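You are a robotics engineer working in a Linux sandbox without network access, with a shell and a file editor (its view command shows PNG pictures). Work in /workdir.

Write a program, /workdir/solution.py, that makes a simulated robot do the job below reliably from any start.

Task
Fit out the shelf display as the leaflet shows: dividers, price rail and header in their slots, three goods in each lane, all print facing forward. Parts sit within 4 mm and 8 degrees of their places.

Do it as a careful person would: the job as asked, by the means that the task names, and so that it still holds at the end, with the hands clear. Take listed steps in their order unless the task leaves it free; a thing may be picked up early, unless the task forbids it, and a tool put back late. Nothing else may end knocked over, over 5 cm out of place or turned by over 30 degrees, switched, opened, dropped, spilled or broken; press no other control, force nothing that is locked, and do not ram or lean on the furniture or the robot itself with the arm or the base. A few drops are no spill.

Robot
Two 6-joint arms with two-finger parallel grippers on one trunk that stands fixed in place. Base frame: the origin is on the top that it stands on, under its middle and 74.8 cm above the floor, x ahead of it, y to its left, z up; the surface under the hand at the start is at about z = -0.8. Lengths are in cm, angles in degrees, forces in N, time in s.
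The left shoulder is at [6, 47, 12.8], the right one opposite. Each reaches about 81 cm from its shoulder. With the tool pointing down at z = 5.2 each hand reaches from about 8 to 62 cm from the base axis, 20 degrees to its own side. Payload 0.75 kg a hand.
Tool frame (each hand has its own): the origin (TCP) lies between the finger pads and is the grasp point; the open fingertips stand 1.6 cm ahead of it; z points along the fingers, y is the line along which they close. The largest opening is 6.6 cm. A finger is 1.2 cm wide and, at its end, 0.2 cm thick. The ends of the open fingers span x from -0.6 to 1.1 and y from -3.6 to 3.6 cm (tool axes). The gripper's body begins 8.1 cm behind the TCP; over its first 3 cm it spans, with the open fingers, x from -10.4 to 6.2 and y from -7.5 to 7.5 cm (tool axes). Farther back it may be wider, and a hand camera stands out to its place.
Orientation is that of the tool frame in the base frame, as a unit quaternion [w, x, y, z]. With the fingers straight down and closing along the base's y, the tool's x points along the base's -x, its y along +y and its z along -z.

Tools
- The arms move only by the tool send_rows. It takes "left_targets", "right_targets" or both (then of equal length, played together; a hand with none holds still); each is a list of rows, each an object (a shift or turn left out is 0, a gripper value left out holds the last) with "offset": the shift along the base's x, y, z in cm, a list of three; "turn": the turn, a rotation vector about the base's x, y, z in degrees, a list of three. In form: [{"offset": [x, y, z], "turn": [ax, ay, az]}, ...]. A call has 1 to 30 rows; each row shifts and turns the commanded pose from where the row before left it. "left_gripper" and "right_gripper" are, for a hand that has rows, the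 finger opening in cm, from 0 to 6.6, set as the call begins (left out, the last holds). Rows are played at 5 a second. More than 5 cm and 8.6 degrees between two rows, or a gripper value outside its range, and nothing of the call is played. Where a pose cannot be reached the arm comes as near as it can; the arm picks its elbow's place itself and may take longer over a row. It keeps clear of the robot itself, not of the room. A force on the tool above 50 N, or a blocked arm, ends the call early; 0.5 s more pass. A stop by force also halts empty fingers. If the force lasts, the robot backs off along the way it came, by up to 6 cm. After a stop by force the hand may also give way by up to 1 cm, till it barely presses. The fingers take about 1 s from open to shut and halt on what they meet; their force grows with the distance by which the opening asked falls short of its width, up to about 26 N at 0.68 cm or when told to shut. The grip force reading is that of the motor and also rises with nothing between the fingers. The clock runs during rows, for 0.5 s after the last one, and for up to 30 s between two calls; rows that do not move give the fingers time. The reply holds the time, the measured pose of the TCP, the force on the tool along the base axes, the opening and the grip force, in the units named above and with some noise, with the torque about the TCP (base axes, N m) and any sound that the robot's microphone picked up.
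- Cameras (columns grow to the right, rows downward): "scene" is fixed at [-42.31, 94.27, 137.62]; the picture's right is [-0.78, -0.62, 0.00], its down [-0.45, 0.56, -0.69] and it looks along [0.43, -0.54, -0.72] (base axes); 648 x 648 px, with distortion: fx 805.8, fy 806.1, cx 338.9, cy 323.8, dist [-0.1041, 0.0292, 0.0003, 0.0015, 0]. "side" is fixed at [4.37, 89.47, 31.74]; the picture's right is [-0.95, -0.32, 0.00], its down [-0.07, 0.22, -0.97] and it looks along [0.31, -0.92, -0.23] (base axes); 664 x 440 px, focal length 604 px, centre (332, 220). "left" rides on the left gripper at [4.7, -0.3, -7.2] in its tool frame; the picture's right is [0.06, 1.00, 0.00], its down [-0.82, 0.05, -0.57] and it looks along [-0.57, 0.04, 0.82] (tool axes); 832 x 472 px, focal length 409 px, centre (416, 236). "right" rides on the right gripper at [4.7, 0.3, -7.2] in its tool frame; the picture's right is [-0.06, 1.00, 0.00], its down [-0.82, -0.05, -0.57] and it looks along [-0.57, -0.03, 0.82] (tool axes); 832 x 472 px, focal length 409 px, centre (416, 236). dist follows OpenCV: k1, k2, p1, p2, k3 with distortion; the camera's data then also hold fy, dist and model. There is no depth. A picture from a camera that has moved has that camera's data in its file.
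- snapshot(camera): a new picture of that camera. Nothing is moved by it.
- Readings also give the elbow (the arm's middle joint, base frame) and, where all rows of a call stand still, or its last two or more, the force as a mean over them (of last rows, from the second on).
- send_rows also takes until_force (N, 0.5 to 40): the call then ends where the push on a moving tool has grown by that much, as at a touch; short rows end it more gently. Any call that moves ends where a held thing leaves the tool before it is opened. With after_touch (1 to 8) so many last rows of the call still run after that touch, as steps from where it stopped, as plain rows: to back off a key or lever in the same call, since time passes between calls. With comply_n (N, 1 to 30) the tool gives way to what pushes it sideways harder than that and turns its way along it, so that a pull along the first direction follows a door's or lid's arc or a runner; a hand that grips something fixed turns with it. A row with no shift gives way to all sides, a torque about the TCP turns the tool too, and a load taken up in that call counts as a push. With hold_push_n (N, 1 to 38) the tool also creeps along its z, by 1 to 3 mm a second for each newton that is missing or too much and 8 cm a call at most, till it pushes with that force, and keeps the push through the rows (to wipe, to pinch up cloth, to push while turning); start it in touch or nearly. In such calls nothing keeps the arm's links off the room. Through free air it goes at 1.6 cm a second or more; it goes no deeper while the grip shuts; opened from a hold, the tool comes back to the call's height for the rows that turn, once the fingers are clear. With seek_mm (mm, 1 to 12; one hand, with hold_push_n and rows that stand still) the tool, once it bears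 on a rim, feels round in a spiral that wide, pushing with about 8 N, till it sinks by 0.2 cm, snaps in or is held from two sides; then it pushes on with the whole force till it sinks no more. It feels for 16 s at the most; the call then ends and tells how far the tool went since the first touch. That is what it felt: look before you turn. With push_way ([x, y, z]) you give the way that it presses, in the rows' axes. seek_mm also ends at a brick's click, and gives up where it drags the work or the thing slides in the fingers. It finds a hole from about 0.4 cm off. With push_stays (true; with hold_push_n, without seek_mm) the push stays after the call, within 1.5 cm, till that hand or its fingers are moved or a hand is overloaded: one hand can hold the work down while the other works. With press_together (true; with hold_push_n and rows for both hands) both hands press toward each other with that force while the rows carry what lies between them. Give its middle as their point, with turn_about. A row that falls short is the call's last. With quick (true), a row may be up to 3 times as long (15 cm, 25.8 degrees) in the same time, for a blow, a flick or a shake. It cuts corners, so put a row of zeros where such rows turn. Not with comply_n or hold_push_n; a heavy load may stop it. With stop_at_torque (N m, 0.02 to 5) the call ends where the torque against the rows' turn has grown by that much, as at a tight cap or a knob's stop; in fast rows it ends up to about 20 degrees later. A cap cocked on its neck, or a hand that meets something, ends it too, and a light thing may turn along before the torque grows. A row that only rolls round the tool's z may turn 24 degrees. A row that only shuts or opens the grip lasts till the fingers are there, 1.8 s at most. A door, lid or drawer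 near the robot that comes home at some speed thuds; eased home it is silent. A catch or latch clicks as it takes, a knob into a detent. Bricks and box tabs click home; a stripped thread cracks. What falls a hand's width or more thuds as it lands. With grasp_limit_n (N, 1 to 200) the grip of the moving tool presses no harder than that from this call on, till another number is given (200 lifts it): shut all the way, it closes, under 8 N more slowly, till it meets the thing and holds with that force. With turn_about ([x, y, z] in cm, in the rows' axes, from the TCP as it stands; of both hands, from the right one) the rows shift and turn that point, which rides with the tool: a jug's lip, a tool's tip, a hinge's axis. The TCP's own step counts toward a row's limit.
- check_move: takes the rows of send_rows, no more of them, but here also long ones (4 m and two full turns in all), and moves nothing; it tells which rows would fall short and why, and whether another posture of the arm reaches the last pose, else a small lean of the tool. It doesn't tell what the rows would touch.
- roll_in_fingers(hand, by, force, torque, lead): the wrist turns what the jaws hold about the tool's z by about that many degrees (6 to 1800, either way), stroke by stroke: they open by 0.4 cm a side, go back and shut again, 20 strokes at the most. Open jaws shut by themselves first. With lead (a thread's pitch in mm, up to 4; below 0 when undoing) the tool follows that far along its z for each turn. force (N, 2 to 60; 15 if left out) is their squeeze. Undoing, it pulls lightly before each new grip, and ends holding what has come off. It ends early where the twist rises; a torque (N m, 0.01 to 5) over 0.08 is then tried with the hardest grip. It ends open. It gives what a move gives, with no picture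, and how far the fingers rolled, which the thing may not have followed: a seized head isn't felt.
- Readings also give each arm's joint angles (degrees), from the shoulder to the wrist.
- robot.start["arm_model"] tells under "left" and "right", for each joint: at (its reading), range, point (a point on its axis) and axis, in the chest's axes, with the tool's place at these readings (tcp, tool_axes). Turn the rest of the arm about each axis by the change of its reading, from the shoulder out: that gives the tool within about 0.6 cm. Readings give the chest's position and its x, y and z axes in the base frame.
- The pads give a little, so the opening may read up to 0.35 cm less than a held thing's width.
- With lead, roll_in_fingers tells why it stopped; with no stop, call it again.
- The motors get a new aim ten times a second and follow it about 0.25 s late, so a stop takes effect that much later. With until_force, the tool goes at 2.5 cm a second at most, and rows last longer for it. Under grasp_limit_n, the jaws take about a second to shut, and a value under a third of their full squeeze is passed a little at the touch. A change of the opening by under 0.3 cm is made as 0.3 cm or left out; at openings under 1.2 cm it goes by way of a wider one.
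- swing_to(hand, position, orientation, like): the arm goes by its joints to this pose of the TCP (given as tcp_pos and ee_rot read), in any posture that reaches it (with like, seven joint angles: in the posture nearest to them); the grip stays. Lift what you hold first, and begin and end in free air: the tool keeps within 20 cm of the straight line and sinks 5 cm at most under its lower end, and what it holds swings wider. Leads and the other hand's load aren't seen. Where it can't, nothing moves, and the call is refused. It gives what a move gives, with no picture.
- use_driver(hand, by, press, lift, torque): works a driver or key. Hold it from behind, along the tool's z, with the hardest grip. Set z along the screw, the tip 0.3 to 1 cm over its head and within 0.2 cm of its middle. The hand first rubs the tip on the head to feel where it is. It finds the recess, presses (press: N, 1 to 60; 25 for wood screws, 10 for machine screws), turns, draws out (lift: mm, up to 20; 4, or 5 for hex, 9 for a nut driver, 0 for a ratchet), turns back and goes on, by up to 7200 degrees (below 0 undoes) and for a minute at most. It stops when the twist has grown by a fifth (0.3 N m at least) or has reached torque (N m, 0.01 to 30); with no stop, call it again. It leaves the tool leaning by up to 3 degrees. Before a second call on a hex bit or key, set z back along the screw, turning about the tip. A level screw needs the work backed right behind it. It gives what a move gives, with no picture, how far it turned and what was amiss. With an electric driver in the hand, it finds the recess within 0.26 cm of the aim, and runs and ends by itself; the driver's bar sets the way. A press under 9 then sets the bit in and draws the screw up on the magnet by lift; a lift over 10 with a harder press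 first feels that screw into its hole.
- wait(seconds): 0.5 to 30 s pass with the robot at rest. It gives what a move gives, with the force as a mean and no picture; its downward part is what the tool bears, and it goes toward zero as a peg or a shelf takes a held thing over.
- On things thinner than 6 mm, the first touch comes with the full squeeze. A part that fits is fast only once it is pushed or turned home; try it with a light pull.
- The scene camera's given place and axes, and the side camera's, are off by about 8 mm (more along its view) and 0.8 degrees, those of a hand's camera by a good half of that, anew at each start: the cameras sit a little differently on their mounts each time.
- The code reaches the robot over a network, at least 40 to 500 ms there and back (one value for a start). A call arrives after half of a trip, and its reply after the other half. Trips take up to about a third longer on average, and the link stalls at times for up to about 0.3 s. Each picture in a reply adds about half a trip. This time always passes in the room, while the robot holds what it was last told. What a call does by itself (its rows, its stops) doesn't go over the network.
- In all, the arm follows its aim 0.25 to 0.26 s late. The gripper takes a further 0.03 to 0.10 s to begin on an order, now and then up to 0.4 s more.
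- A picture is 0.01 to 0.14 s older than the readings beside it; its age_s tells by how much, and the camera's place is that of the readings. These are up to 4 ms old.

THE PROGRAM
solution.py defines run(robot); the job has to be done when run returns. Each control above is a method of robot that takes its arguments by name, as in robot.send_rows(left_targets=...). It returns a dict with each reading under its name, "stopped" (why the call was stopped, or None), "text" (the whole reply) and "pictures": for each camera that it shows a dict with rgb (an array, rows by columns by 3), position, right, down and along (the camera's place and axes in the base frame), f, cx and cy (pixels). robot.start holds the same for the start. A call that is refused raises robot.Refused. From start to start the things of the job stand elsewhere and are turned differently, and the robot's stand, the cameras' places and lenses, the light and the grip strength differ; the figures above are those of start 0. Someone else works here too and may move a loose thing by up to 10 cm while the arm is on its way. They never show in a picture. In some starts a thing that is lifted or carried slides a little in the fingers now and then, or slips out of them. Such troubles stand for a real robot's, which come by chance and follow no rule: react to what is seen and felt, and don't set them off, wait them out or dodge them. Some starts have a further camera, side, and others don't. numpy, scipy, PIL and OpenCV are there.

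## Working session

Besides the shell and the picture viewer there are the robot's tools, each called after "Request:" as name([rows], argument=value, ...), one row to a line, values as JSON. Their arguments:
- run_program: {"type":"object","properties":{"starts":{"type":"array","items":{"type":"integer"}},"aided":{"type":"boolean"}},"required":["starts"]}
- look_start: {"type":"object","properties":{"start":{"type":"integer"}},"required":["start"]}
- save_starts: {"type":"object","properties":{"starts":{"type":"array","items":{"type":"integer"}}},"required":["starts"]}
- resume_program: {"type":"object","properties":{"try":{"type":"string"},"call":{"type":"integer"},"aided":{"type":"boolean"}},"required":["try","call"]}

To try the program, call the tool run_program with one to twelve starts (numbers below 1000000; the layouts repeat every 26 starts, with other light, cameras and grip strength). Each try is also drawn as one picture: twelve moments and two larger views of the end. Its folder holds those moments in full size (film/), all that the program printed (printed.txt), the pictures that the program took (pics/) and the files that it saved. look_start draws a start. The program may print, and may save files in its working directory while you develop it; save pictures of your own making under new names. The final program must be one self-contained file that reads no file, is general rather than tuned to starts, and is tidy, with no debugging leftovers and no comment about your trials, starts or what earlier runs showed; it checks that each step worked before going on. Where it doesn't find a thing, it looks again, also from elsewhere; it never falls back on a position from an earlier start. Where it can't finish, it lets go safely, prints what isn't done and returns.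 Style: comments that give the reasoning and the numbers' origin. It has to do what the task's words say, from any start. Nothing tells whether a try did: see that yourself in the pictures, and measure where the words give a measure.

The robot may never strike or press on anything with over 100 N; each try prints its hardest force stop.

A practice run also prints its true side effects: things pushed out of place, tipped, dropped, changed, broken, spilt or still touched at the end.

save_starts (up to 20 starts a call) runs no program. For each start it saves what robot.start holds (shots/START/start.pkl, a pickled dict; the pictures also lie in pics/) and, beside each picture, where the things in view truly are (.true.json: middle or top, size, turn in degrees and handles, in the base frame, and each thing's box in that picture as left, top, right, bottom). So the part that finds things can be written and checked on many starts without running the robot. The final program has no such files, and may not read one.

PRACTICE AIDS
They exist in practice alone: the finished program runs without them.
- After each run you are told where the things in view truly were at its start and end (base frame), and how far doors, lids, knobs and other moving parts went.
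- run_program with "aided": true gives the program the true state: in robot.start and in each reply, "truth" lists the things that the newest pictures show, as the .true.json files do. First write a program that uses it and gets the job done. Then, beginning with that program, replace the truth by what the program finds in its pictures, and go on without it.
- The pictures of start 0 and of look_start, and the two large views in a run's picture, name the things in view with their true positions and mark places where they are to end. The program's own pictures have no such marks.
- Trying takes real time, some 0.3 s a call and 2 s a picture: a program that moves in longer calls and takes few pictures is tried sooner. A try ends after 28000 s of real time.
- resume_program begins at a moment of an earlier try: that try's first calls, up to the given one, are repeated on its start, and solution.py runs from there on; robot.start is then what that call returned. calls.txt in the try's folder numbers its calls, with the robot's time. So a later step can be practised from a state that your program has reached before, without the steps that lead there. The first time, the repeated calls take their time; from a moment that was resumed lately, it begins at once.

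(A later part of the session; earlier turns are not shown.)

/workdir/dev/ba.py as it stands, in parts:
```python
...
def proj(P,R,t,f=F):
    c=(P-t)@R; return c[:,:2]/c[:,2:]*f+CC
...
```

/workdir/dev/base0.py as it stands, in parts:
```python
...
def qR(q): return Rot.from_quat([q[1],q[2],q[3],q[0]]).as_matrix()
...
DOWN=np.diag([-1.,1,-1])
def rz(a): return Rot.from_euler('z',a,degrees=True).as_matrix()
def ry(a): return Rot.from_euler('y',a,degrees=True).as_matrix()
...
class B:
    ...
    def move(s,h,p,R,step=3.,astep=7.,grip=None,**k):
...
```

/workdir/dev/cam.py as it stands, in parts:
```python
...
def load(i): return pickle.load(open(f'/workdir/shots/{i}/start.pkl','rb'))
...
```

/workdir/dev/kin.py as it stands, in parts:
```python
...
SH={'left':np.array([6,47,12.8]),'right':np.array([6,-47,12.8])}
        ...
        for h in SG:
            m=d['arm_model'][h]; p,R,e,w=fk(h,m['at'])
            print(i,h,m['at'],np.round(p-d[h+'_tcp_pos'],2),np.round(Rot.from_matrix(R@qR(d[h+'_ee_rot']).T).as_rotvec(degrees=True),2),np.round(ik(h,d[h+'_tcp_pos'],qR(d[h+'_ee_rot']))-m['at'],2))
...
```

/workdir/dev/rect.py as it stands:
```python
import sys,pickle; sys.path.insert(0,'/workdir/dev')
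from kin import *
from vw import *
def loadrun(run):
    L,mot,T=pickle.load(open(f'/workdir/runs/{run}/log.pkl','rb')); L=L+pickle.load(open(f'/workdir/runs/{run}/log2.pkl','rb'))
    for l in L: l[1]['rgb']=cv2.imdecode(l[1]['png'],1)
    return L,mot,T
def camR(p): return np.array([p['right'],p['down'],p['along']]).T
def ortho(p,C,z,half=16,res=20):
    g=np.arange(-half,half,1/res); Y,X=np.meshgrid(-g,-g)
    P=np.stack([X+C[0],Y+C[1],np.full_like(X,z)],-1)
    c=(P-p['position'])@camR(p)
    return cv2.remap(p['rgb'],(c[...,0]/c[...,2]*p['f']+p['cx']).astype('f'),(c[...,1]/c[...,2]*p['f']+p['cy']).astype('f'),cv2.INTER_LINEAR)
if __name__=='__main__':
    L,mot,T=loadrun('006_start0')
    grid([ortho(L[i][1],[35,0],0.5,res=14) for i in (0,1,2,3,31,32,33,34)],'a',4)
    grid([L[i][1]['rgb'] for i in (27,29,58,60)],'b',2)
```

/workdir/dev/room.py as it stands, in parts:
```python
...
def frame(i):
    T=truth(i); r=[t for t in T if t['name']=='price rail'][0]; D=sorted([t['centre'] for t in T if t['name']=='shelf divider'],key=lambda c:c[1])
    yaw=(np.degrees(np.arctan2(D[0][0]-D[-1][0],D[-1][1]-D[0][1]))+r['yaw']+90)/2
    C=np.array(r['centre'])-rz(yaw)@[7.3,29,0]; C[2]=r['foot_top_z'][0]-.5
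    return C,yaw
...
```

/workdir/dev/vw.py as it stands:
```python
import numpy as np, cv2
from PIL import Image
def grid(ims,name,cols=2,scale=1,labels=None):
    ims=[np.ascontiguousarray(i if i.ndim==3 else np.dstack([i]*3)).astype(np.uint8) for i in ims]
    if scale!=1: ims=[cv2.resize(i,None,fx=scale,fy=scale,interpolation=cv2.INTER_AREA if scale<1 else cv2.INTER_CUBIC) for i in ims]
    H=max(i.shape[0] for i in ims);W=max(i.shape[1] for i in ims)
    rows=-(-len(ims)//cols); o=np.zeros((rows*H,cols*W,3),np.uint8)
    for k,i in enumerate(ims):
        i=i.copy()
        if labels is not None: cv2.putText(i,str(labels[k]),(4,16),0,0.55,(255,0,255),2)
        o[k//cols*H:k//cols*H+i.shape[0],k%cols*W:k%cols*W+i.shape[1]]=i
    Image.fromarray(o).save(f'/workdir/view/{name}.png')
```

Request:
run_program(starts=[0], aided=true)

```text
start 0: the program ran to its end; ended at 296 s after 143 calls; force stops 0; side effects: none; picture: runs/008_start0/film.png
truly, at the start (base frame, cm): shelf divider middle [27.4, 35.6, 2.8], turned 2.0 degrees; shelf divider middle [27.6, 31.5, 2.8], turned 2.0 degrees; shelf divider middle [27.8, 27.5, 2.8], turned 2.0 degrees; shelf divider middle [27.9, 23.4, 2.8], turned 2.0 degrees; price rail middle [40.2, 30.0, 1.7], turned -88.0 degrees; header board middle [45.1, 30.2, 10.0], turned -88.0 degrees; dish soap bottle middle [27.2, -20.2, 6.4], turned -115.0 degrees; dish soap bottle middle [32.2, -32.2, 6.4], turned 24.0 degrees; dish soap bottle middle [43.3, -13.8, 6.4], turned 9.0 degrees; scouring powder can middle [43.0, -21.8, 5.3], turned -60.0 degrees; scouring powder can middle [43.3, -29.5, 5.3], turned -99.0 degrees; scouring powder can middle [22.7, -10.4, 5.3], turned -38.0 degrees; soap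 pad box middle [17.2, -26.7, 4.3], turned 131.0 degrees; soap pad box middle [16.7, 4.7, 4.3], turned -42.0 degrees; soap pad box middle [55.8, -31.1, 4.3], turned 20.0 degrees; leaflet middle [59.5, 1.6, 12.2], turned -90.0 degrees
truly, at the end (base frame, cm): shelf divider middle [27.4, 35.6, 2.8], turned 2.0 degrees; shelf divider middle [27.6, 31.5, 2.8], turned 2.0 degrees; shelf divider middle [27.8, 27.5, 2.8], turned 2.0 degrees; shelf divider middle [27.9, 23.4, 2.8], turned 2.0 degrees; price rail middle [40.2, 30.0, 1.7], turned -88.0 degrees; header board middle [45.1, 30.2, 10.0], turned -88.0 degrees; dish soap bottle middle [27.2, -20.2, 6.4], turned -115.0 degrees; dish soap bottle middle [32.2, -32.2, 6.4], turned 24.0 degrees; dish soap bottle middle [43.3, -13.8, 6.4], turned 9.0 degrees; scouring powder can middle [43.0, -21.8, 5.3], turned -60.0 degrees; scouring powder can middle [43.3, -29.5, 5.3], turned -99.0 degrees; scouring powder can middle [22.7, -10.4, 5.3], turned -38.0 degrees; soap pad box middle [17.2, -26.7, 4.3], turned 131.0 degrees; soap pad box middle [16.7, 4.7, 4.3], turned -42.0 degrees; soap pad box middle [55.8, -31.1, 4.3], turned 20.0 degrees; leaflet middle [59.5, 1.6, 12.2], turned -90.0 degrees
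```

```bash
cd /workdir; cat > dev/sv2.py <<'E'
import pickle,glob,numpy as np
np.set_printoptions(suppress=True,precision=2,linewidth=400)
m=pickle.load(open(sorted(glob.glob('runs/*/log.pkl'))[-1],'rb'))
J=[0,1,3,4,5,6]
tri=[x for x in m if x[0]=='tri']
for j in J: print(j,' '.join(str(int(round(x[2][j]*100 if j<4 else x[2][j]*10))) for x in tri))
for t in('step','dith1','dith2','ramp','hold'):
    e=np.array([(x[2]-x[1])[J] for x in m if x[0]==t]); print(t,e.mean(0),e.std(0))
print([x[3]['t'] for x in m[:5]])
E
python3 dev/sv2.py
```

```text
0 -6 -7 1 13 17 32 41 40 58 61 67 89 103 105 108 120 135 155 156 166 174 176 175 175 173 178 174 159 143 143 131 120 97 95 95 73 68 55 57 52 27 29 24 1 -6 -22 -29 -33 -35 -57 -50 -66 -76 -95 -104 -119 -118 -120 -116 -118 -117 -118 -118 -89 -89 -71 -70 -46 -45 -30 -26 -21 -1 5 21
1 1 -4 0 -2 3 -5 6 4 -3 13 -2 13 15 18 38 35 48 59 57 92 95 98 96 101 101 100 97 94 98 91 95 99 95 94 91 93 94 80 73 29 31 39 42 37 30 2 -11 -9 -17 -22 -33 -26 -45 -54 -64 -71 -71 -81 -84 -86 -82 -82 -81 -82 -77 -82 -80 -77 -75 -75 -79 -73 -72 -50 -52
3 58 112 152 156 147 172 155 202 221 200 225 209 211 261 267 274 272 265 297 303 298 293 303 295 295 292 260 264 254 266 233 210 216 205 218 202 161 148 161 148 149 132 99 91 89 80 99 67 60 38 31 8 9 -3 -16 -65 -75 -32 11 8 29 33 36 33 41 59 56 75 71 75 114 113 109 108 110
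4 0 0 1 1 2 2 4 4 5 9 9 9 8 11 12 12 13 13 16 15 16 15 17 16 16 13 13 12 12 9 10 8 8 6 4 5 3 3 0 -2 0 -2 -2 -4 -6 -5 -6 -7 -10 -9 -12 -12 -13 -13 -14 -15 -16 -13 -14 -11 -11 -9 -8 -9 -7 -6 -6 -6 -3 -2 -2 0 1 1 1
5 -2 -7 -8 -2 -5 -2 1 -3 -4 4 0 4 5 4 8 8 8 10 9 15 14 16 12 12 13 12 14 4 9 6 7 8 5 0 1 1 0 2 -2 -8 -5 -5 -2 -6 -7 -13 -11 -8 -13 -11 -15 -12 -17 -15 -17 -15 -20 -22 -20 -16 -20 -16 -17 -14 -14 -11 -12 -9 -6 -7 -9 -2 -3 -1 -1
6 -5 -4 -2 -1 -1 6 7 7 8 9 8 11 12 12 13 13 15 15 16 15 16 16 17 16 16 16 16 15 13 12 12 13 10 11 11 9 9 7 8 8 6 2 0 -3 -2 -5 -5 -6 -5 -6 -6 -7 -6 -8 -9 -9 -9 -10 -9 -10 -10 -9 -9 -7 -8 -6 -6 -5 -4 -4 -2 -2 0 -1 1
step [ 0.01 -0.26  1.08 -0.1  -0.44  0.15] [0.25 0.56 0.35 0.17 0.24 0.33]
dith1 [ 0.03 -0.19  1.17 -0.17 -0.59  0.14] [0.05 0.29 0.13 0.1  0.3  0.11]
dith2 [ 0.05 -0.13  0.87 -0.11 -0.46  0.1 ] [0.06 0.14 0.14 0.09 0.17 0.13]
ramp [-0.33 -0.95  0.47 -0.13 -0.54 -0.42] [0.06 0.1  0.18 0.1  0.18 0.13]
hold [-0.34 -0.78  0.22  0.01 -0.35 -0.37] [0. 0. 0. 0. 0. 0.]
[5.9, 6.9, 7.8, 8.8, 9.8]
```

```bash
mkdir -p /workdir/dev/src; cd /workdir/dev; cat > src/a_geom.py <<'E'
import heapq
import itertools
from functools import cached_property

import cv2
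import numpy as np
from scipy import ndimage
from scipy.optimize import least_squares
from scipy.spatial.transform import Rotation

# ---------------------------------------------------------------------------
# Poses are 4 x 4 matrices in cm, angles are in degrees. The helpers also take
# stacks of them, so that thousands of candidates can be weighed at once.
# ---------------------------------------------------------------------------

X, Y, Z = 0, 1, 2
norm = np.linalg.norm


def shift(x=0.0, y=0.0, z=0.0):
    offset = np.stack(np.broadcast_arrays(x, y, z), -1)
    pose = np.tile(np.eye(4), offset.shape[:-1] + (1, 1))
    pose[..., :3, 3] = offset
    return pose


def turn(axis, degrees):
    angle = np.radians(degrees)
    pose = np.tile(np.eye(4), np.shape(angle) + (1, 1))
    i, j = (axis + 1) % 3, (axis + 2) % 3
    pose[..., i, i] = pose[..., j, j] = np.cos(angle)
    pose[..., j, i] = np.sin(angle)
    pose[..., i, j] = -np.sin(angle)
    return pose


def motion(six):
    """The pose for a shift followed by a rotation vector."""
    pose = np.eye(4)
    pose[:3, :3] = cv2.Rodrigues(np.radians(np.asarray(six[3:], float)))[0]
    pose[:3, 3] = six[:3]
    return pose


def inverse(pose):
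    return np.linalg.inv(pose)


def place(pose, points):
    """Points given in the frame of `pose`, in the outer frame."""
    return np.asarray(points) @ np.swapaxes(pose[..., :3, :3], -1, -2) + pose[..., None, :3, 3]


def origin(pose):
    return pose[..., :3, 3]


def heading(pose):
    return np.degrees(np.arctan2(pose[..., 1, 0] - pose[..., 0, 1], pose[..., 0, 0] + pose[..., 1, 1]))


def lean(pose):
    return np.degrees(np.arccos(np.clip(pose[..., 2, 2], -1, 1)))


def rotation_between(first, second):
    change = second[..., :3, :3] @ np.swapaxes(first[..., :3, :3], -1, -2)
    return Rotation.from_matrix(change).as_rotvec(degrees=True)


def wrap(degrees, period=360.0):
    return (degrees + period / 2) % period - period / 2


def unit(vectors):
    return vectors / np.maximum(norm(vectors, axis=-1, keepdims=True), 1e-9)


def grid(*axes):
    """Every combination of the given values, one flat array an axis."""
    return [a.ravel() for a in np.meshgrid(*axes, indexing="ij")]


def blend(first, second, count):
    """`count` poses along the straight way from `first` to `second`, both included."""
    share = np.linspace(0, 1, count)[:, None]
    poses = shift(*(origin(first) + share * (origin(second) - origin(first))).T)
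    turned = Rotation.from_rotvec(share * rotation_between(first, second), degrees=True)
    poses[:, :3, :3] = turned.as_matrix() @ first[:3, :3]
    return poses


# Link lengths as they follow from the joint points in robot.start["arm_model"]. The upper
# arm is L-shaped: 30 cm up, then 5.96 cm forward to the elbow.
UPPER_ARM, ELBOW_STEP, FOREARM, HAND = 30.0, 5.955, 30.0, 19.97
UPPER_SPAN = np.hypot(UPPER_ARM, ELBOW_STEP)


def link_poses(shoulder, joints):
    """Poses of the upper arm, the forearm, the wrist and the tool."""
    q = np.moveaxis(np.asarray(joints, float), -1, 0)
    upper = shift(*shoulder) @ turn(Z, q[0]) @ turn(Y, q[1])
    fore = upper @ shift(ELBOW_STEP, 0, UPPER_ARM) @ turn(Y, q[2])
    wrist = fore @ shift(z=FOREARM) @ turn(Z, q[3]) @ turn(Y, q[4])
    return upper, fore, wrist, wrist @ turn(Z, q[5]) @ shift(z=HAND)


def joints_for(shoulder, tool):
    """The elbow-up joint angles that give a tool pose; NaN where it is out of reach."""
    wrist = origin(tool) - HAND * tool[..., :3, 2] - shoulder
    span = norm(wrist, axis=-1)
    waist = np.degrees(np.arctan2(wrist[..., 1], wrist[..., 0]))
    slope = np.degrees(np.arccos(wrist[..., 2] / span))
    with np.errstate(invalid="ignore"):
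        above = np.degrees(np.arccos((UPPER_SPAN**2 + span**2 - FOREARM**2) / (2 * UPPER_SPAN * span)))
        below = np.degrees(np.arccos((FOREARM**2 + span**2 - UPPER_SPAN**2) / (2 * FOREARM * span)))
    upper = slope - above - np.degrees(np.arctan2(ELBOW_STEP, UPPER_ARM))
    rest = turn(Y, -slope - below) @ turn(Z, -waist) @ tool
    roll = np.degrees(np.arctan2(rest[..., 1, 2], rest[..., 0, 2]))
    spin = np.degrees(np.arctan2(rest[..., 2, 1], -rest[..., 2, 0]))
    return np.stack([waist, upper, slope + below - upper, roll, lean(rest), spin], -1)
E
cat > calfit.py <<'E'
# joint calibration of both arms from PnP poses (development only)
from ba import *
exec(open('/workdir/dev/src/a_geom.py').read())
def picT(p):
    T=np.eye(4); U,_,Vt=np.linalg.svd(camR(p)); T[:3,:3]=U@Vt; T[:3,3]=p['position']; return T
def toolT(r,h):
    T=np.eye(4); T[:3,:3]=qR(r[h+'_ee_rot']); T[:3,3]=r[h+'_tcp_pos']; return T
def cal(run):
    L,mot,T=loadrun(run); g,V=pickle.load(open(f'/workdir/runs/{run}/pnp.pkl','rb'))
    M={}
    for h in SH:
        A=np.array([inverse(toolT(l[2],h))@picT(l[1]) for l in L if l[0]==h]); m=A.mean(0); m[:3,:3]=Rot.from_matrix(A[:,:3,:3]).mean().as_matrix(); M[h]=m
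    Q=[joints_for(SH[L[v[0]][0]],picT(L[v[0]][1])@inverse(M[L[v[0]][0]])) for v in V]
    def f(x):
        P=shift(*x[:3])@turn(Z,x[3]); o=[]
        for v,q in zip(V,Q):
            h=L[v[0]][0]; y=x[5:17] if h=='left' else x[17:]
            C=link_poses(SH[h],q+y[:6])[3]@M[h]@motion(y[6:])
            Tm=np.eye(4); Tm[:3,:3]=v[1]; Tm[:3,3]=v[2]*x[4]*6.6/g['pitch']; Tm=P@Tm
            o.append(np.r_[(C[:3,3]+C[:3,2]*25-Tm[:3,3]-Tm[:3,2]*25)/.03,rotation_between(C,Tm)/.06])
        return np.r_[np.ravel(o),x[5:]/np.tile([1,1,1,4,4,4,.4,.4,.4,.5,.5,.5],2)]
    s=least_squares(f,np.r_[35,0,0,0,1,np.zeros(24)],loss='soft_l1')
    print(run,s.x[:5],s.fun.std()); print(s.x[5:].reshape(2,12))
    return s.x,M
if __name__=='__main__':
    for run in('006_start0','006_start5'):
        x,M=cal(run); pickle.dump((x,M),open(f'/workdir/runs/{run}/cal.pkl','wb'))
    print(M)
E
python3 calfit.py
cat > ../solution.py <<'E'
import sys; sys.path.insert(0,'/workdir/dev')
from kin import *
import cv2
def run(robot):
    sys.stdout=open('out.txt','w')
    b=B(robot); log=[]
    def strip(w): return {k:v for k,v in w.items() if k not in('pictures','truth','text')}
    def snap(h):
        w=robot.wait(seconds=0.5); r=robot.snapshot(camera=h)
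        pic=dict(r['pictures'][h]); pic['png']=cv2.imencode('.png',pic.pop('rgb'))[1]
        log.append((h,pic,strip(w),0))
    b.move('left',[30,14,22],DOWN)
    b.move('right',[28,-8,32],rz(80)@DOWN)
    b.move('right',[28,-6,33],rz(80)@ry(-60)@DOWN)
    for a,g in((0,6.6),(45,6.6),(85,6.6),(85,0),(45,0),(-5,0),(-50,0),(-95,0)):
        b.move('left',[30,14,22],rz(a)@DOWN,grip=g); robot.wait(seconds=1); snap('right')
        if a in(85,-5): snap('side')
    b.move('right',[26,-14,33],rz(100)@ry(-60)@DOWN); snap('right')
    pickle.dump((log,[],[]),open('log.pkl','wb')); pickle.dump([],open('log2.pkl','wb'))
E
```

```text
006_start0 [33.854  1.064  0.975  2.165  1.014] 1.2360785132438306
[[-1.758  0.334 -0.259  4.876  1.498  4.64   0.007 -0.616  0.119 -0.089 -0.011  0.05 ]
 [-1.027 -0.26  -0.642  3.661  1.793 -1.259  0.515 -0.021  0.471 -0.391  0.291  0.108]]
006_start5 [33.145 -2.315  1.391  1.492  1.079] 0.7570725748115023
[[-1.657  0.379 -0.505  2.253 -2.181  4.922 -0.163 -0.197 -0.337 -0.354 -0.467 -0.164]
 [ 0.314  0.497 -0.353 -2.63   1.38  -2.058  0.13  -0.194  0.122 -0.413 -0.528 -0.394]]
{'left': array([[ 0.06 , -0.816, -0.575,  4.771],
       [ 0.998,  0.05 ,  0.034, -0.266],
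       [ 0.001, -0.576,  0.818, -7.252],
       [ 0.   ,  0.   ,  0.   ,  1.   ]]), 'right': array([[-0.059, -0.816, -0.574,  4.686],
       [ 0.998, -0.048, -0.035,  0.208],
       [ 0.001, -0.575,  0.818, -7.214],
       [ 0.   ,  0.   ,  0.   ,  1.   ]])}
```

Request:
run_program(starts=[0], aided=true)

```text
start 0: the program ran to its end; ended at 58 s after 44 calls; force stops 0; side effects: none; picture: runs/009_start0/film.png
truly, at the start (base frame, cm): shelf divider middle [27.4, 35.6, 2.8], turned 2.0 degrees; shelf divider middle [27.6, 31.5, 2.8], turned 2.0 degrees; shelf divider middle [27.8, 27.5, 2.8], turned 2.0 degrees; shelf divider middle [27.9, 23.4, 2.8], turned 2.0 degrees; price rail middle [40.2, 30.0, 1.7], turned -88.0 degrees; header board middle [45.1, 30.2, 10.0], turned -88.0 degrees; dish soap bottle middle [27.2, -20.2, 6.4], turned -115.0 degrees; dish soap bottle middle [32.2, -32.2, 6.4], turned 24.0 degrees; dish soap bottle middle [43.3, -13.8, 6.4], turned 9.0 degrees; scouring powder can middle [43.0, -21.8, 5.3], turned -60.0 degrees; scouring powder can middle [43.3, -29.5, 5.3], turned -99.0 degrees; scouring powder can middle [22.7, -10.4, 5.3], turned -38.0 degrees; soap pad box middle [17.2, -26.7, 4.3], turned 131.0 degrees; soap pad box middle [16.7, 4.7, 4.3], turned -42.0 degrees; soap pad box middle [55.8, -31.1, 4.3], turned 20.0 degrees; leaflet middle [59.5, 1.6, 12.2], turned -90.0 degrees
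truly, at the end (base frame, cm): shelf divider middle [27.4, 35.6, 2.8], turned 2.0 degrees; shelf divider middle [27.6, 31.5, 2.8], turned 2.0 degrees; shelf divider middle [27.8, 27.5, 2.8], turned 2.0 degrees; shelf divider middle [27.9, 23.4, 2.8], turned 2.0 degrees; price rail middle [40.2, 30.0, 1.7], turned -88.0 degrees; header board middle [45.1, 30.2, 10.0], turned -88.0 degrees; dish soap bottle middle [27.2, -20.2, 6.4], turned -115.0 degrees; dish soap bottle middle [32.2, -32.2, 6.4], turned 24.0 degrees; dish soap bottle middle [43.3, -13.8, 6.4], turned 9.0 degrees; scouring powder can middle [43.0, -21.8, 5.3], turned -60.0 degrees; scouring powder can middle [43.3, -29.5, 5.3], turned -99.0 degrees; scouring powder can middle [22.7, -10.4, 5.3], turned -38.0 degrees; soap pad box middle [17.2, -26.7, 4.3], turned 131.0 degrees; soap pad box middle [16.7, 4.7, 4.3], turned -42.0 degrees; soap pad box middle [55.8, -31.1, 4.3], turned 20.0 degrees; leaflet middle [59.5, 1.6, 12.2], turned -90.0 degrees
```

```bash
cd /workdir/dev; cat > grip.py <<'E'
from calfit import *
x,M=pickle.load(open('/workdir/runs/006_start0/cal.pkl','rb'))
L,_,_=loadrun('009_start0')
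def tool(h,T): y=x[5:17] if h=='left' else x[17:]; return link_poses(SH[h],joints_for(SH[h],T)+y[:6])[3]
ims=[];out=[]
for l in L:
    if l[0]!='right': continue
    C=tool('right',picT(l[1])@inverse(M['right']))@M['right']@motion(x[23:]); T=tool('left',toolT(l[2],'left'))
    C=inverse(T)@C; out.append((C,l[1]['rgb'],l[2]['left_finger_gap']))
    a=0 if abs(C[1,3])>abs(C[0,3]) else 1
    U,W=np.meshgrid(np.arange(-13,11,1/18),np.arange(-23,3,1/18)); P=np.zeros(U.shape+(3,)); P[...,a]=U; P[...,2]=W
    uv=proj(P.reshape(-1,3),C[:3,:3],C[:3,3]).reshape(*U.shape,2).astype('f')
    im=cv2.remap((255*(l[1]['rgb']/255.)**.6).astype('u1'),uv[...,0],uv[...,1],cv2.INTER_LINEAR)
    for k in range(-12,11,2): im[::6,(k+13)*18]=(255,255*(k!=0),0)
    for k in range(-22,3,2): im[(k+23)*18,::6]=(255,255*(k!=0),0)
    cv2.putText(im,f"{'xy'[a]} {np.round(C[:3,3],1)}",(5,15),0,.5,(255,0,255),2); ims.append(im)
pickle.dump(out,open('/workdir/dev/gripviews.pkl','wb'))
grid(ims[:8],'a',4)
E
python3 grip.py
```

```text
(no output)
```

View /workdir/view/a.png

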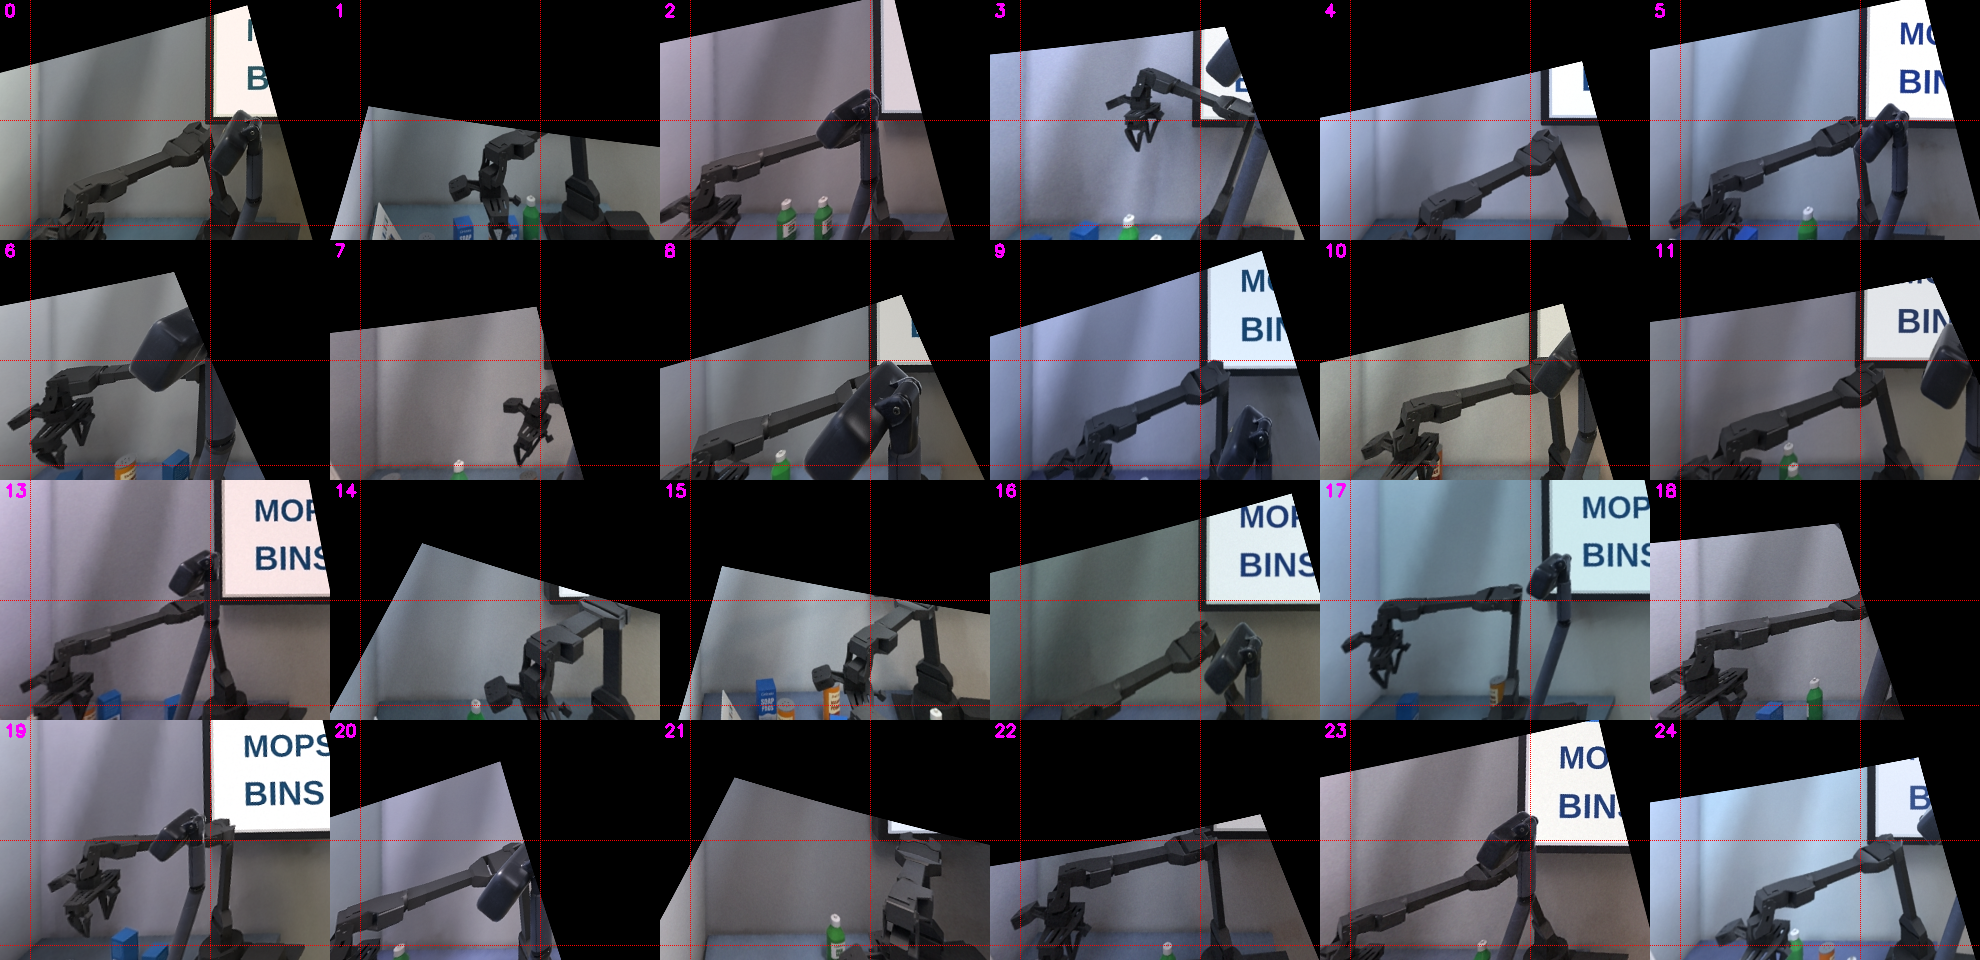

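```bash
cd /workdir/dev; echo "sheet=grid" >> vw.py; sed -i "s/^grid(ims/sheet(ims/" grip.py; python3 grip.py
```

```text
(no output)
```

View /workdir/view/a.png

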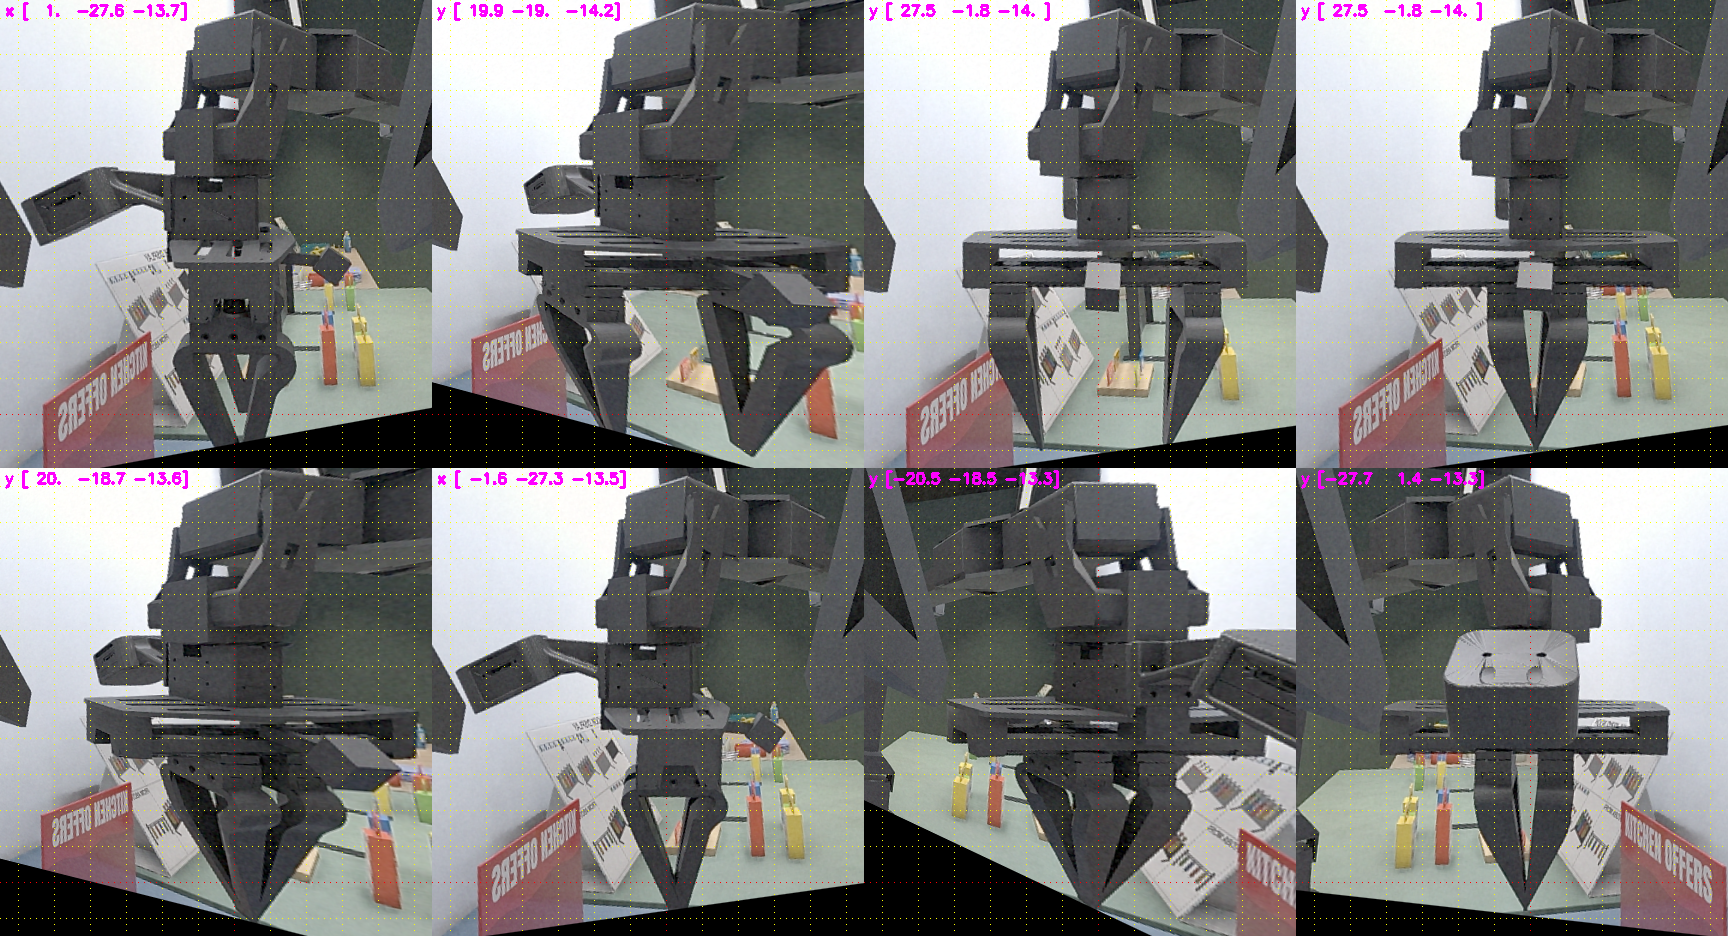

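```bash
cd /workdir/dev; cat > fing.py <<'E'
# finger outline model from the calibrated hand cameras (development only)
from calfit import *
D=[]
for run in('006_start0','006_start5'):
    x,M=pickle.load(open(f'/workdir/runs/{run}/cal.pkl','rb')); L,_,_=loadrun(run)
    for k,h in enumerate(SH):
        C=M[h]@motion(x[11+12*k:17+12*k]); ls=[l for l in L if l[0]==h]
        D.append((C,[(np.log(l[1]['rgb'].astype('f').mean(2)+30),l[2][h+'_finger_gap']) for l in ls[0:26:5]+ls[26:29]]))
V=np.array([[2.7,2.7,-3.7],[.55,.2,1.7],[.55,0,1.7],[-.55,0,1.7],[-2.7,.3,-3.7]])
def pts(V,g):
    P=[];T=[]
    for a,b,ts in((0,1,np.linspace(.3,.95,10)),(2,3,np.linspace(.25,.75,5)),(3,4,np.linspace(.08,.7,10))):
        for s in(1,-1):
            p=V[a]+ts[:,None]*(V[b]-V[a])+[0,g/2,0]; P.append(p*[1,s,1]); T.append(np.tile((V[b]-V[a])*[1,s,1]*s,(len(ts),1)))
    return np.vstack(P),np.vstack(T)
y=np.zeros(24)
for r in(22,12,5,3):
    Ms=[]
    for k,(C,ims) in enumerate(D):
        Ck=C@motion(y[6*k:6*k+6])
        for im,g in ims:
            P,T=pts(V,g); uv=proj(P,Ck[:3,:3],Ck[:3,3]); tg=unit(proj(P+.01*T,Ck[:3,:3],Ck[:3,3])-uv); n=np.c_[-tg[:,1],tg[:,0]]
            s=np.arange(-r,r+.01,.25); Q=uv[:,None]+s[None,:,None]*n[:,None]
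            pr=np.exp(ndi.map_coordinates(im,[Q[...,1],Q[...,0]],order=1,mode='nearest')); d=ndi.gaussian_filter1d(pr,3,axis=1,order=1,mode='nearest')*4
            ok=d.max(1)>8; Ms.append((k,g,ok,uv+s[d.argmax(1)][:,None]*n,n))
    def f(x):
        V_=x[24:].reshape(5,3); o=[]
        for k,g,ok,uv,n in Ms:
            Ck=D[k][0]@motion(x[6*k:6*k+6]); o.append(((proj(pts(V_,g)[0],Ck[:3,:3],Ck[:3,3])-uv)*n).sum(1)[ok])
        return np.r_[np.concatenate(o),x[:24]/np.tile([.02,.02,.02,.02,.02,.02],4),(V_[:,2]-[-3.7,1.7,1.7,1.7,-3.7])*[50,50,.1,.1,50],(V_[2,0]-.55)*50,(V_[2,2]-V_[3,2])*2]
    s=least_squares(f,np.r_[y,V.ravel()],loss='soft_l1'); y=s.x[:24]; V=s.x[24:].reshape(5,3)
    print(r,np.median(np.abs(s.fun)),np.mean([m[2].mean() for m in Ms]))
print(V);print(y.reshape(4,6))
ims=[]
for k,j in((0,0),(1,7),(2,1),(3,0)):
    im,g=D[k][1][j]; Ck=D[k][0]@motion(y[6*k:6*k+6]); o=np.dstack([np.clip((im-3.5)*130,0,255).astype('u1')]*3)
    for u in proj(pts(V,g)[0],Ck[:3,:3],Ck[:3,3]): cv2.circle(o,tuple(np.round(u).astype(int)),1,(255,0,0),-1)
    ims.append(o[120:])
sheet(ims,'a',2)
E
python3 fing.py
```

```text
22 0.4625327218638321 0.9394444444444443
12 0.2799945316352042 0.7083333333333333
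5 0.20375574770487034 0.6544444444444445
3 0.21647883676064106 0.6261111111111111
[[ 2.85   2.444 -3.7  ]
 [-5.848 -8.126  1.7  ]
 [ 0.55  -0.014  1.544]
 [-0.126 -0.014  1.553]
 [-2.036  0.522 -3.7  ]]
[[ 0.003  0.005  0.003 -0.     0.007  0.166]
 [-0.042 -0.011 -0.039  0.001 -0.009  0.119]
 [ 0.061 -0.009  0.043  0.     0.016  0.029]
 [-0.038  0.029 -0.002 -0.001 -0.001  0.122]]
```

View /workdir/view/a.png

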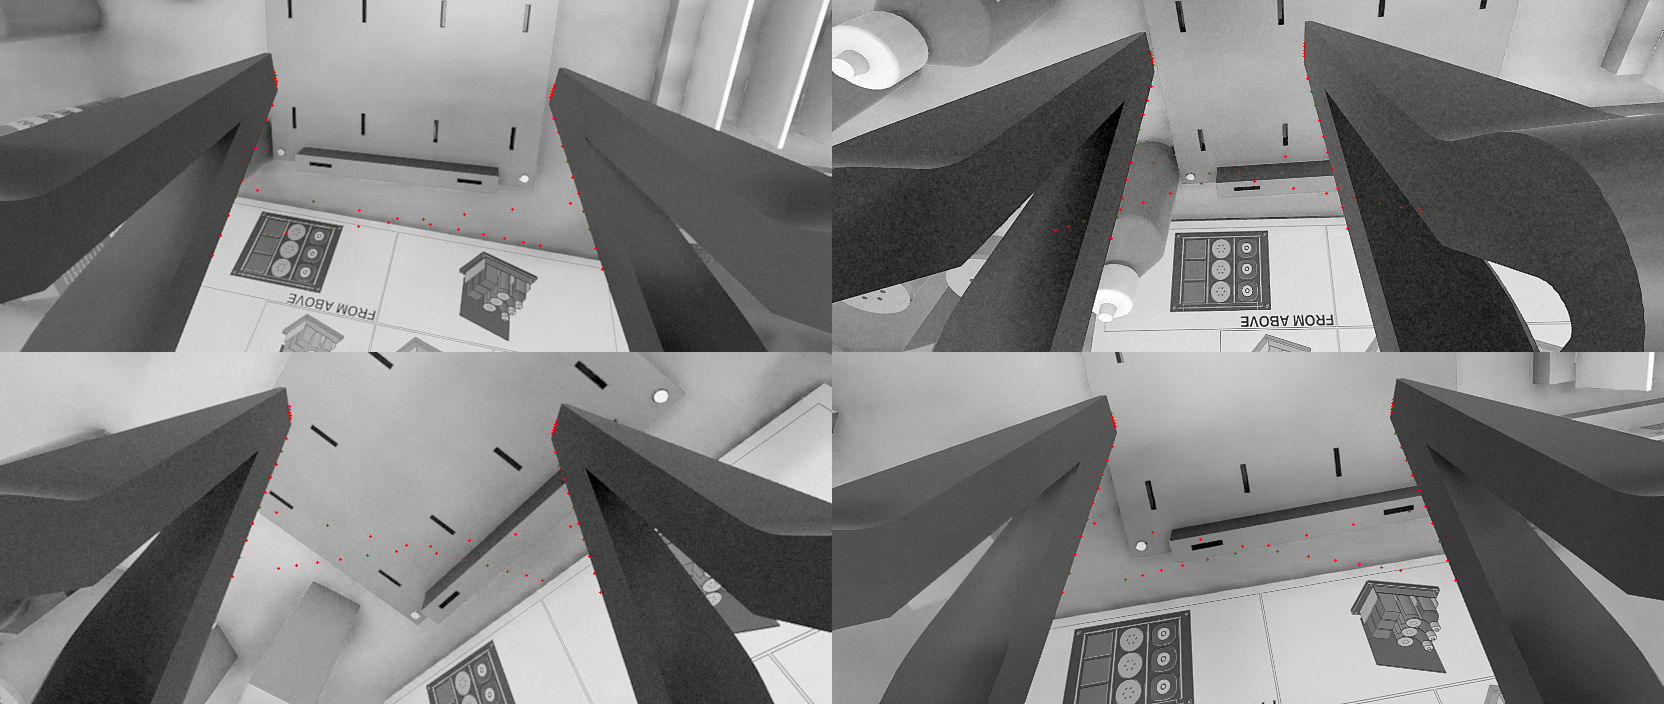

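```bash
cd /workdir/dev; sed -i 's/^V=np.array.*/V=np.array([[3.2,2.7,-3.7],[1.08,.15,1.7],[1.08,0,1.55],[-.13,0,1.55],[-2.04,.52,-3.7]])/; s/V_\[2,0\]-.55/V_[2,0]-1.08/; s/\[.02,.02,.02,.02,.02,.02\]/[.005,.005,.01,.005,.005,.005]/' fing.py; python3 fing.py
```

```text
22 0.47215643033164356 0.7705555555555555
12 0.4204907253452824 0.7538888888888888
5 0.35139651672894157 0.6866666666666668
3 0.27487313200617935 0.6344444444444446
[[ 3.21   3.998 -3.7  ]
 [ 0.695  0.092  1.7  ]
 [ 1.08  -0.012  1.547]
 [-0.126 -0.013  1.554]
 [-2.046  0.527 -3.7  ]]
[[ 0.001  0.002  0.001 -0.     0.001  0.005]
 [-0.044 -0.016 -0.039  0.001 -0.001  0.003]
 [ 0.063 -0.001  0.035  0.     0.001  0.003]
 [-0.04   0.024  0.001 -0.    -0.     0.002]]
```

```bash
cd /workdir/dev; sed -i 's/^for r in(22,12,5,3):/for r in(50,22,12,5,3):/; s/V_\[:,2\]-\[-3.7,1.7,1.7,1.7,-3.7\]/V_[:,2]-[-3.7,1.6,1.6,1.6,-3.7]/; s/loss=.soft_l1.); y=/loss="cauchy",f_scale=r\/6); y=/; s/\[.005,.005,.01,.005,.005,.005\]/[.02,.02,.03,.01,.01,.01]/' fing.py; python3 fing.py
```

```text
50 0.7766073773836921 0.9333333333333333
22 0.347504630569732 0.6250000000000001
12 0.1837173150464532 0.6288888888888888
5 0.130502530290043 0.6016666666666666
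3 0.05518822785956719 0.586111111111111
[[ 2.29  -7.178 -3.7  ]
 [ 1.73   4.984  1.6  ]
 [ 1.08  -0.008  1.551]
 [-0.133 -0.013  1.551]
 [-2.028  0.518 -3.7  ]]
[[ 0.008  0.007  0.004 -0.     0.     0.295]
 [-0.042 -0.006 -0.041  0.    -0.002  0.208]
 [ 0.065 -0.003  0.041  0.     0.001  0.11 ]
 [-0.038  0.037 -0.003 -0.    -0.001  0.187]]
```

View /workdir/view/a.png

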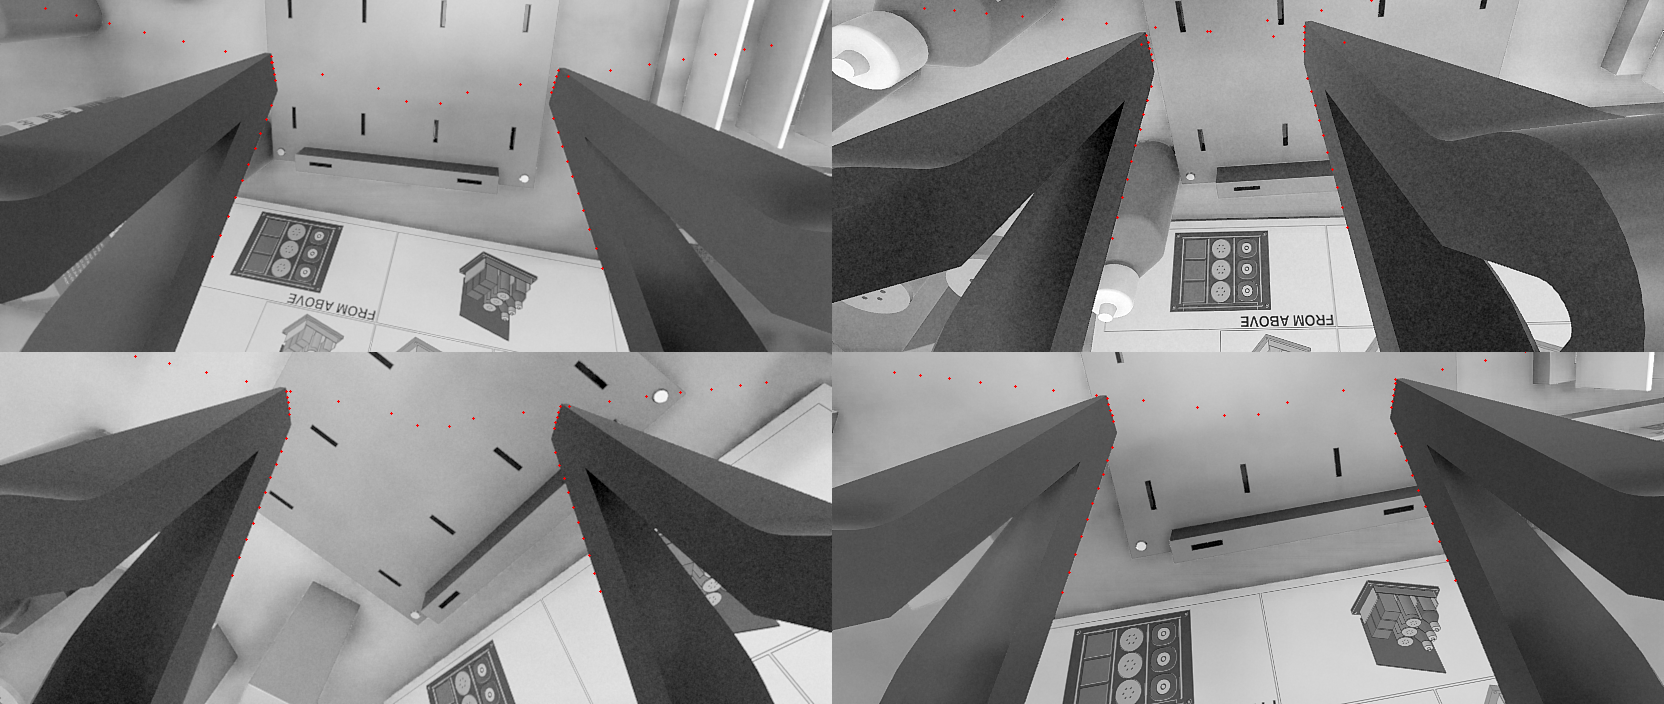

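```bash
cd /workdir/dev; sed -i 's/(V_\[2,0\]-1.08)\*50,/(V_[2,0]-1.08)*50,(V_-V).ravel()*r*6,/; s/loss="cauchy",f_scale=r\/6/loss="soft_l1",f_scale=r\/2/; s/^for r in(50,22,12,5,3):/for r in(22,22,12,12,5,5,3,3):/; s/\[1.08,.15,1.7\]/[1.08,.15,1.6]/' fing.py; python3 fing.py
```

```text
22 0.8823567104561538 0.7761111111111111
22 1.1680702315423703 0.8394444444444445
12 0.5257399134193603 0.7916666666666666
12 0.5113881174994592 0.7950000000000002
5 0.35037165229950623 0.7194444444444444
5 0.3500688330163281 0.7238888888888889
3 0.3110282394497578 0.6755555555555555
3 0.3057909576283248 0.6716666666666666
[[ 2.784  2.809 -3.699]
 [ 0.723  0.247  1.602]
 [ 1.08  -0.012  1.548]
 [-0.122 -0.015  1.549]
 [-2.039  0.526 -3.7  ]]
[[ 0.002  0.015 -0.005  0.     0.003  0.08 ]
 [-0.045 -0.026 -0.036  0.001 -0.001  0.01 ]
 [ 0.063 -0.01   0.041 -0.001  0.004  0.007]
 [-0.04   0.023 -0.001 -0.     0.001  0.012]]
```

```bash
cd /workdir/dev; sed -i 's/\[\[3.2,2.7,-3.7\]/[[2.1,1.7,-3.7]/' fing.py; python3 fing.py
```

```text
22 0.7675520072895314 0.992222222222222
22 0.8057081015440584 0.995
12 0.41589807445853116 0.9794444444444443
12 0.4385271677657212 0.9749999999999999
5 0.24854235965521843 0.9649999999999999
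5 0.2492058831065517 0.9599999999999999
3 0.2226957645750185 0.951111111111111
3 0.24252049706118992 0.9527777777777777
[[ 1.914  2.497 -3.699]
 [ 0.851  0.166  1.599]
 [ 1.08   0.     1.58 ]
 [-0.131 -0.011  1.561]
 [-2.007  0.508 -3.7  ]]
[[ 0.004 -0.003  0.007  0.     0.001  0.178]
 [-0.041 -0.005 -0.04  -0.002 -0.01   0.303]
 [ 0.064 -0.014  0.046  0.001  0.004  0.007]
 [-0.038  0.038 -0.006  0.001 -0.006  0.224]]
```

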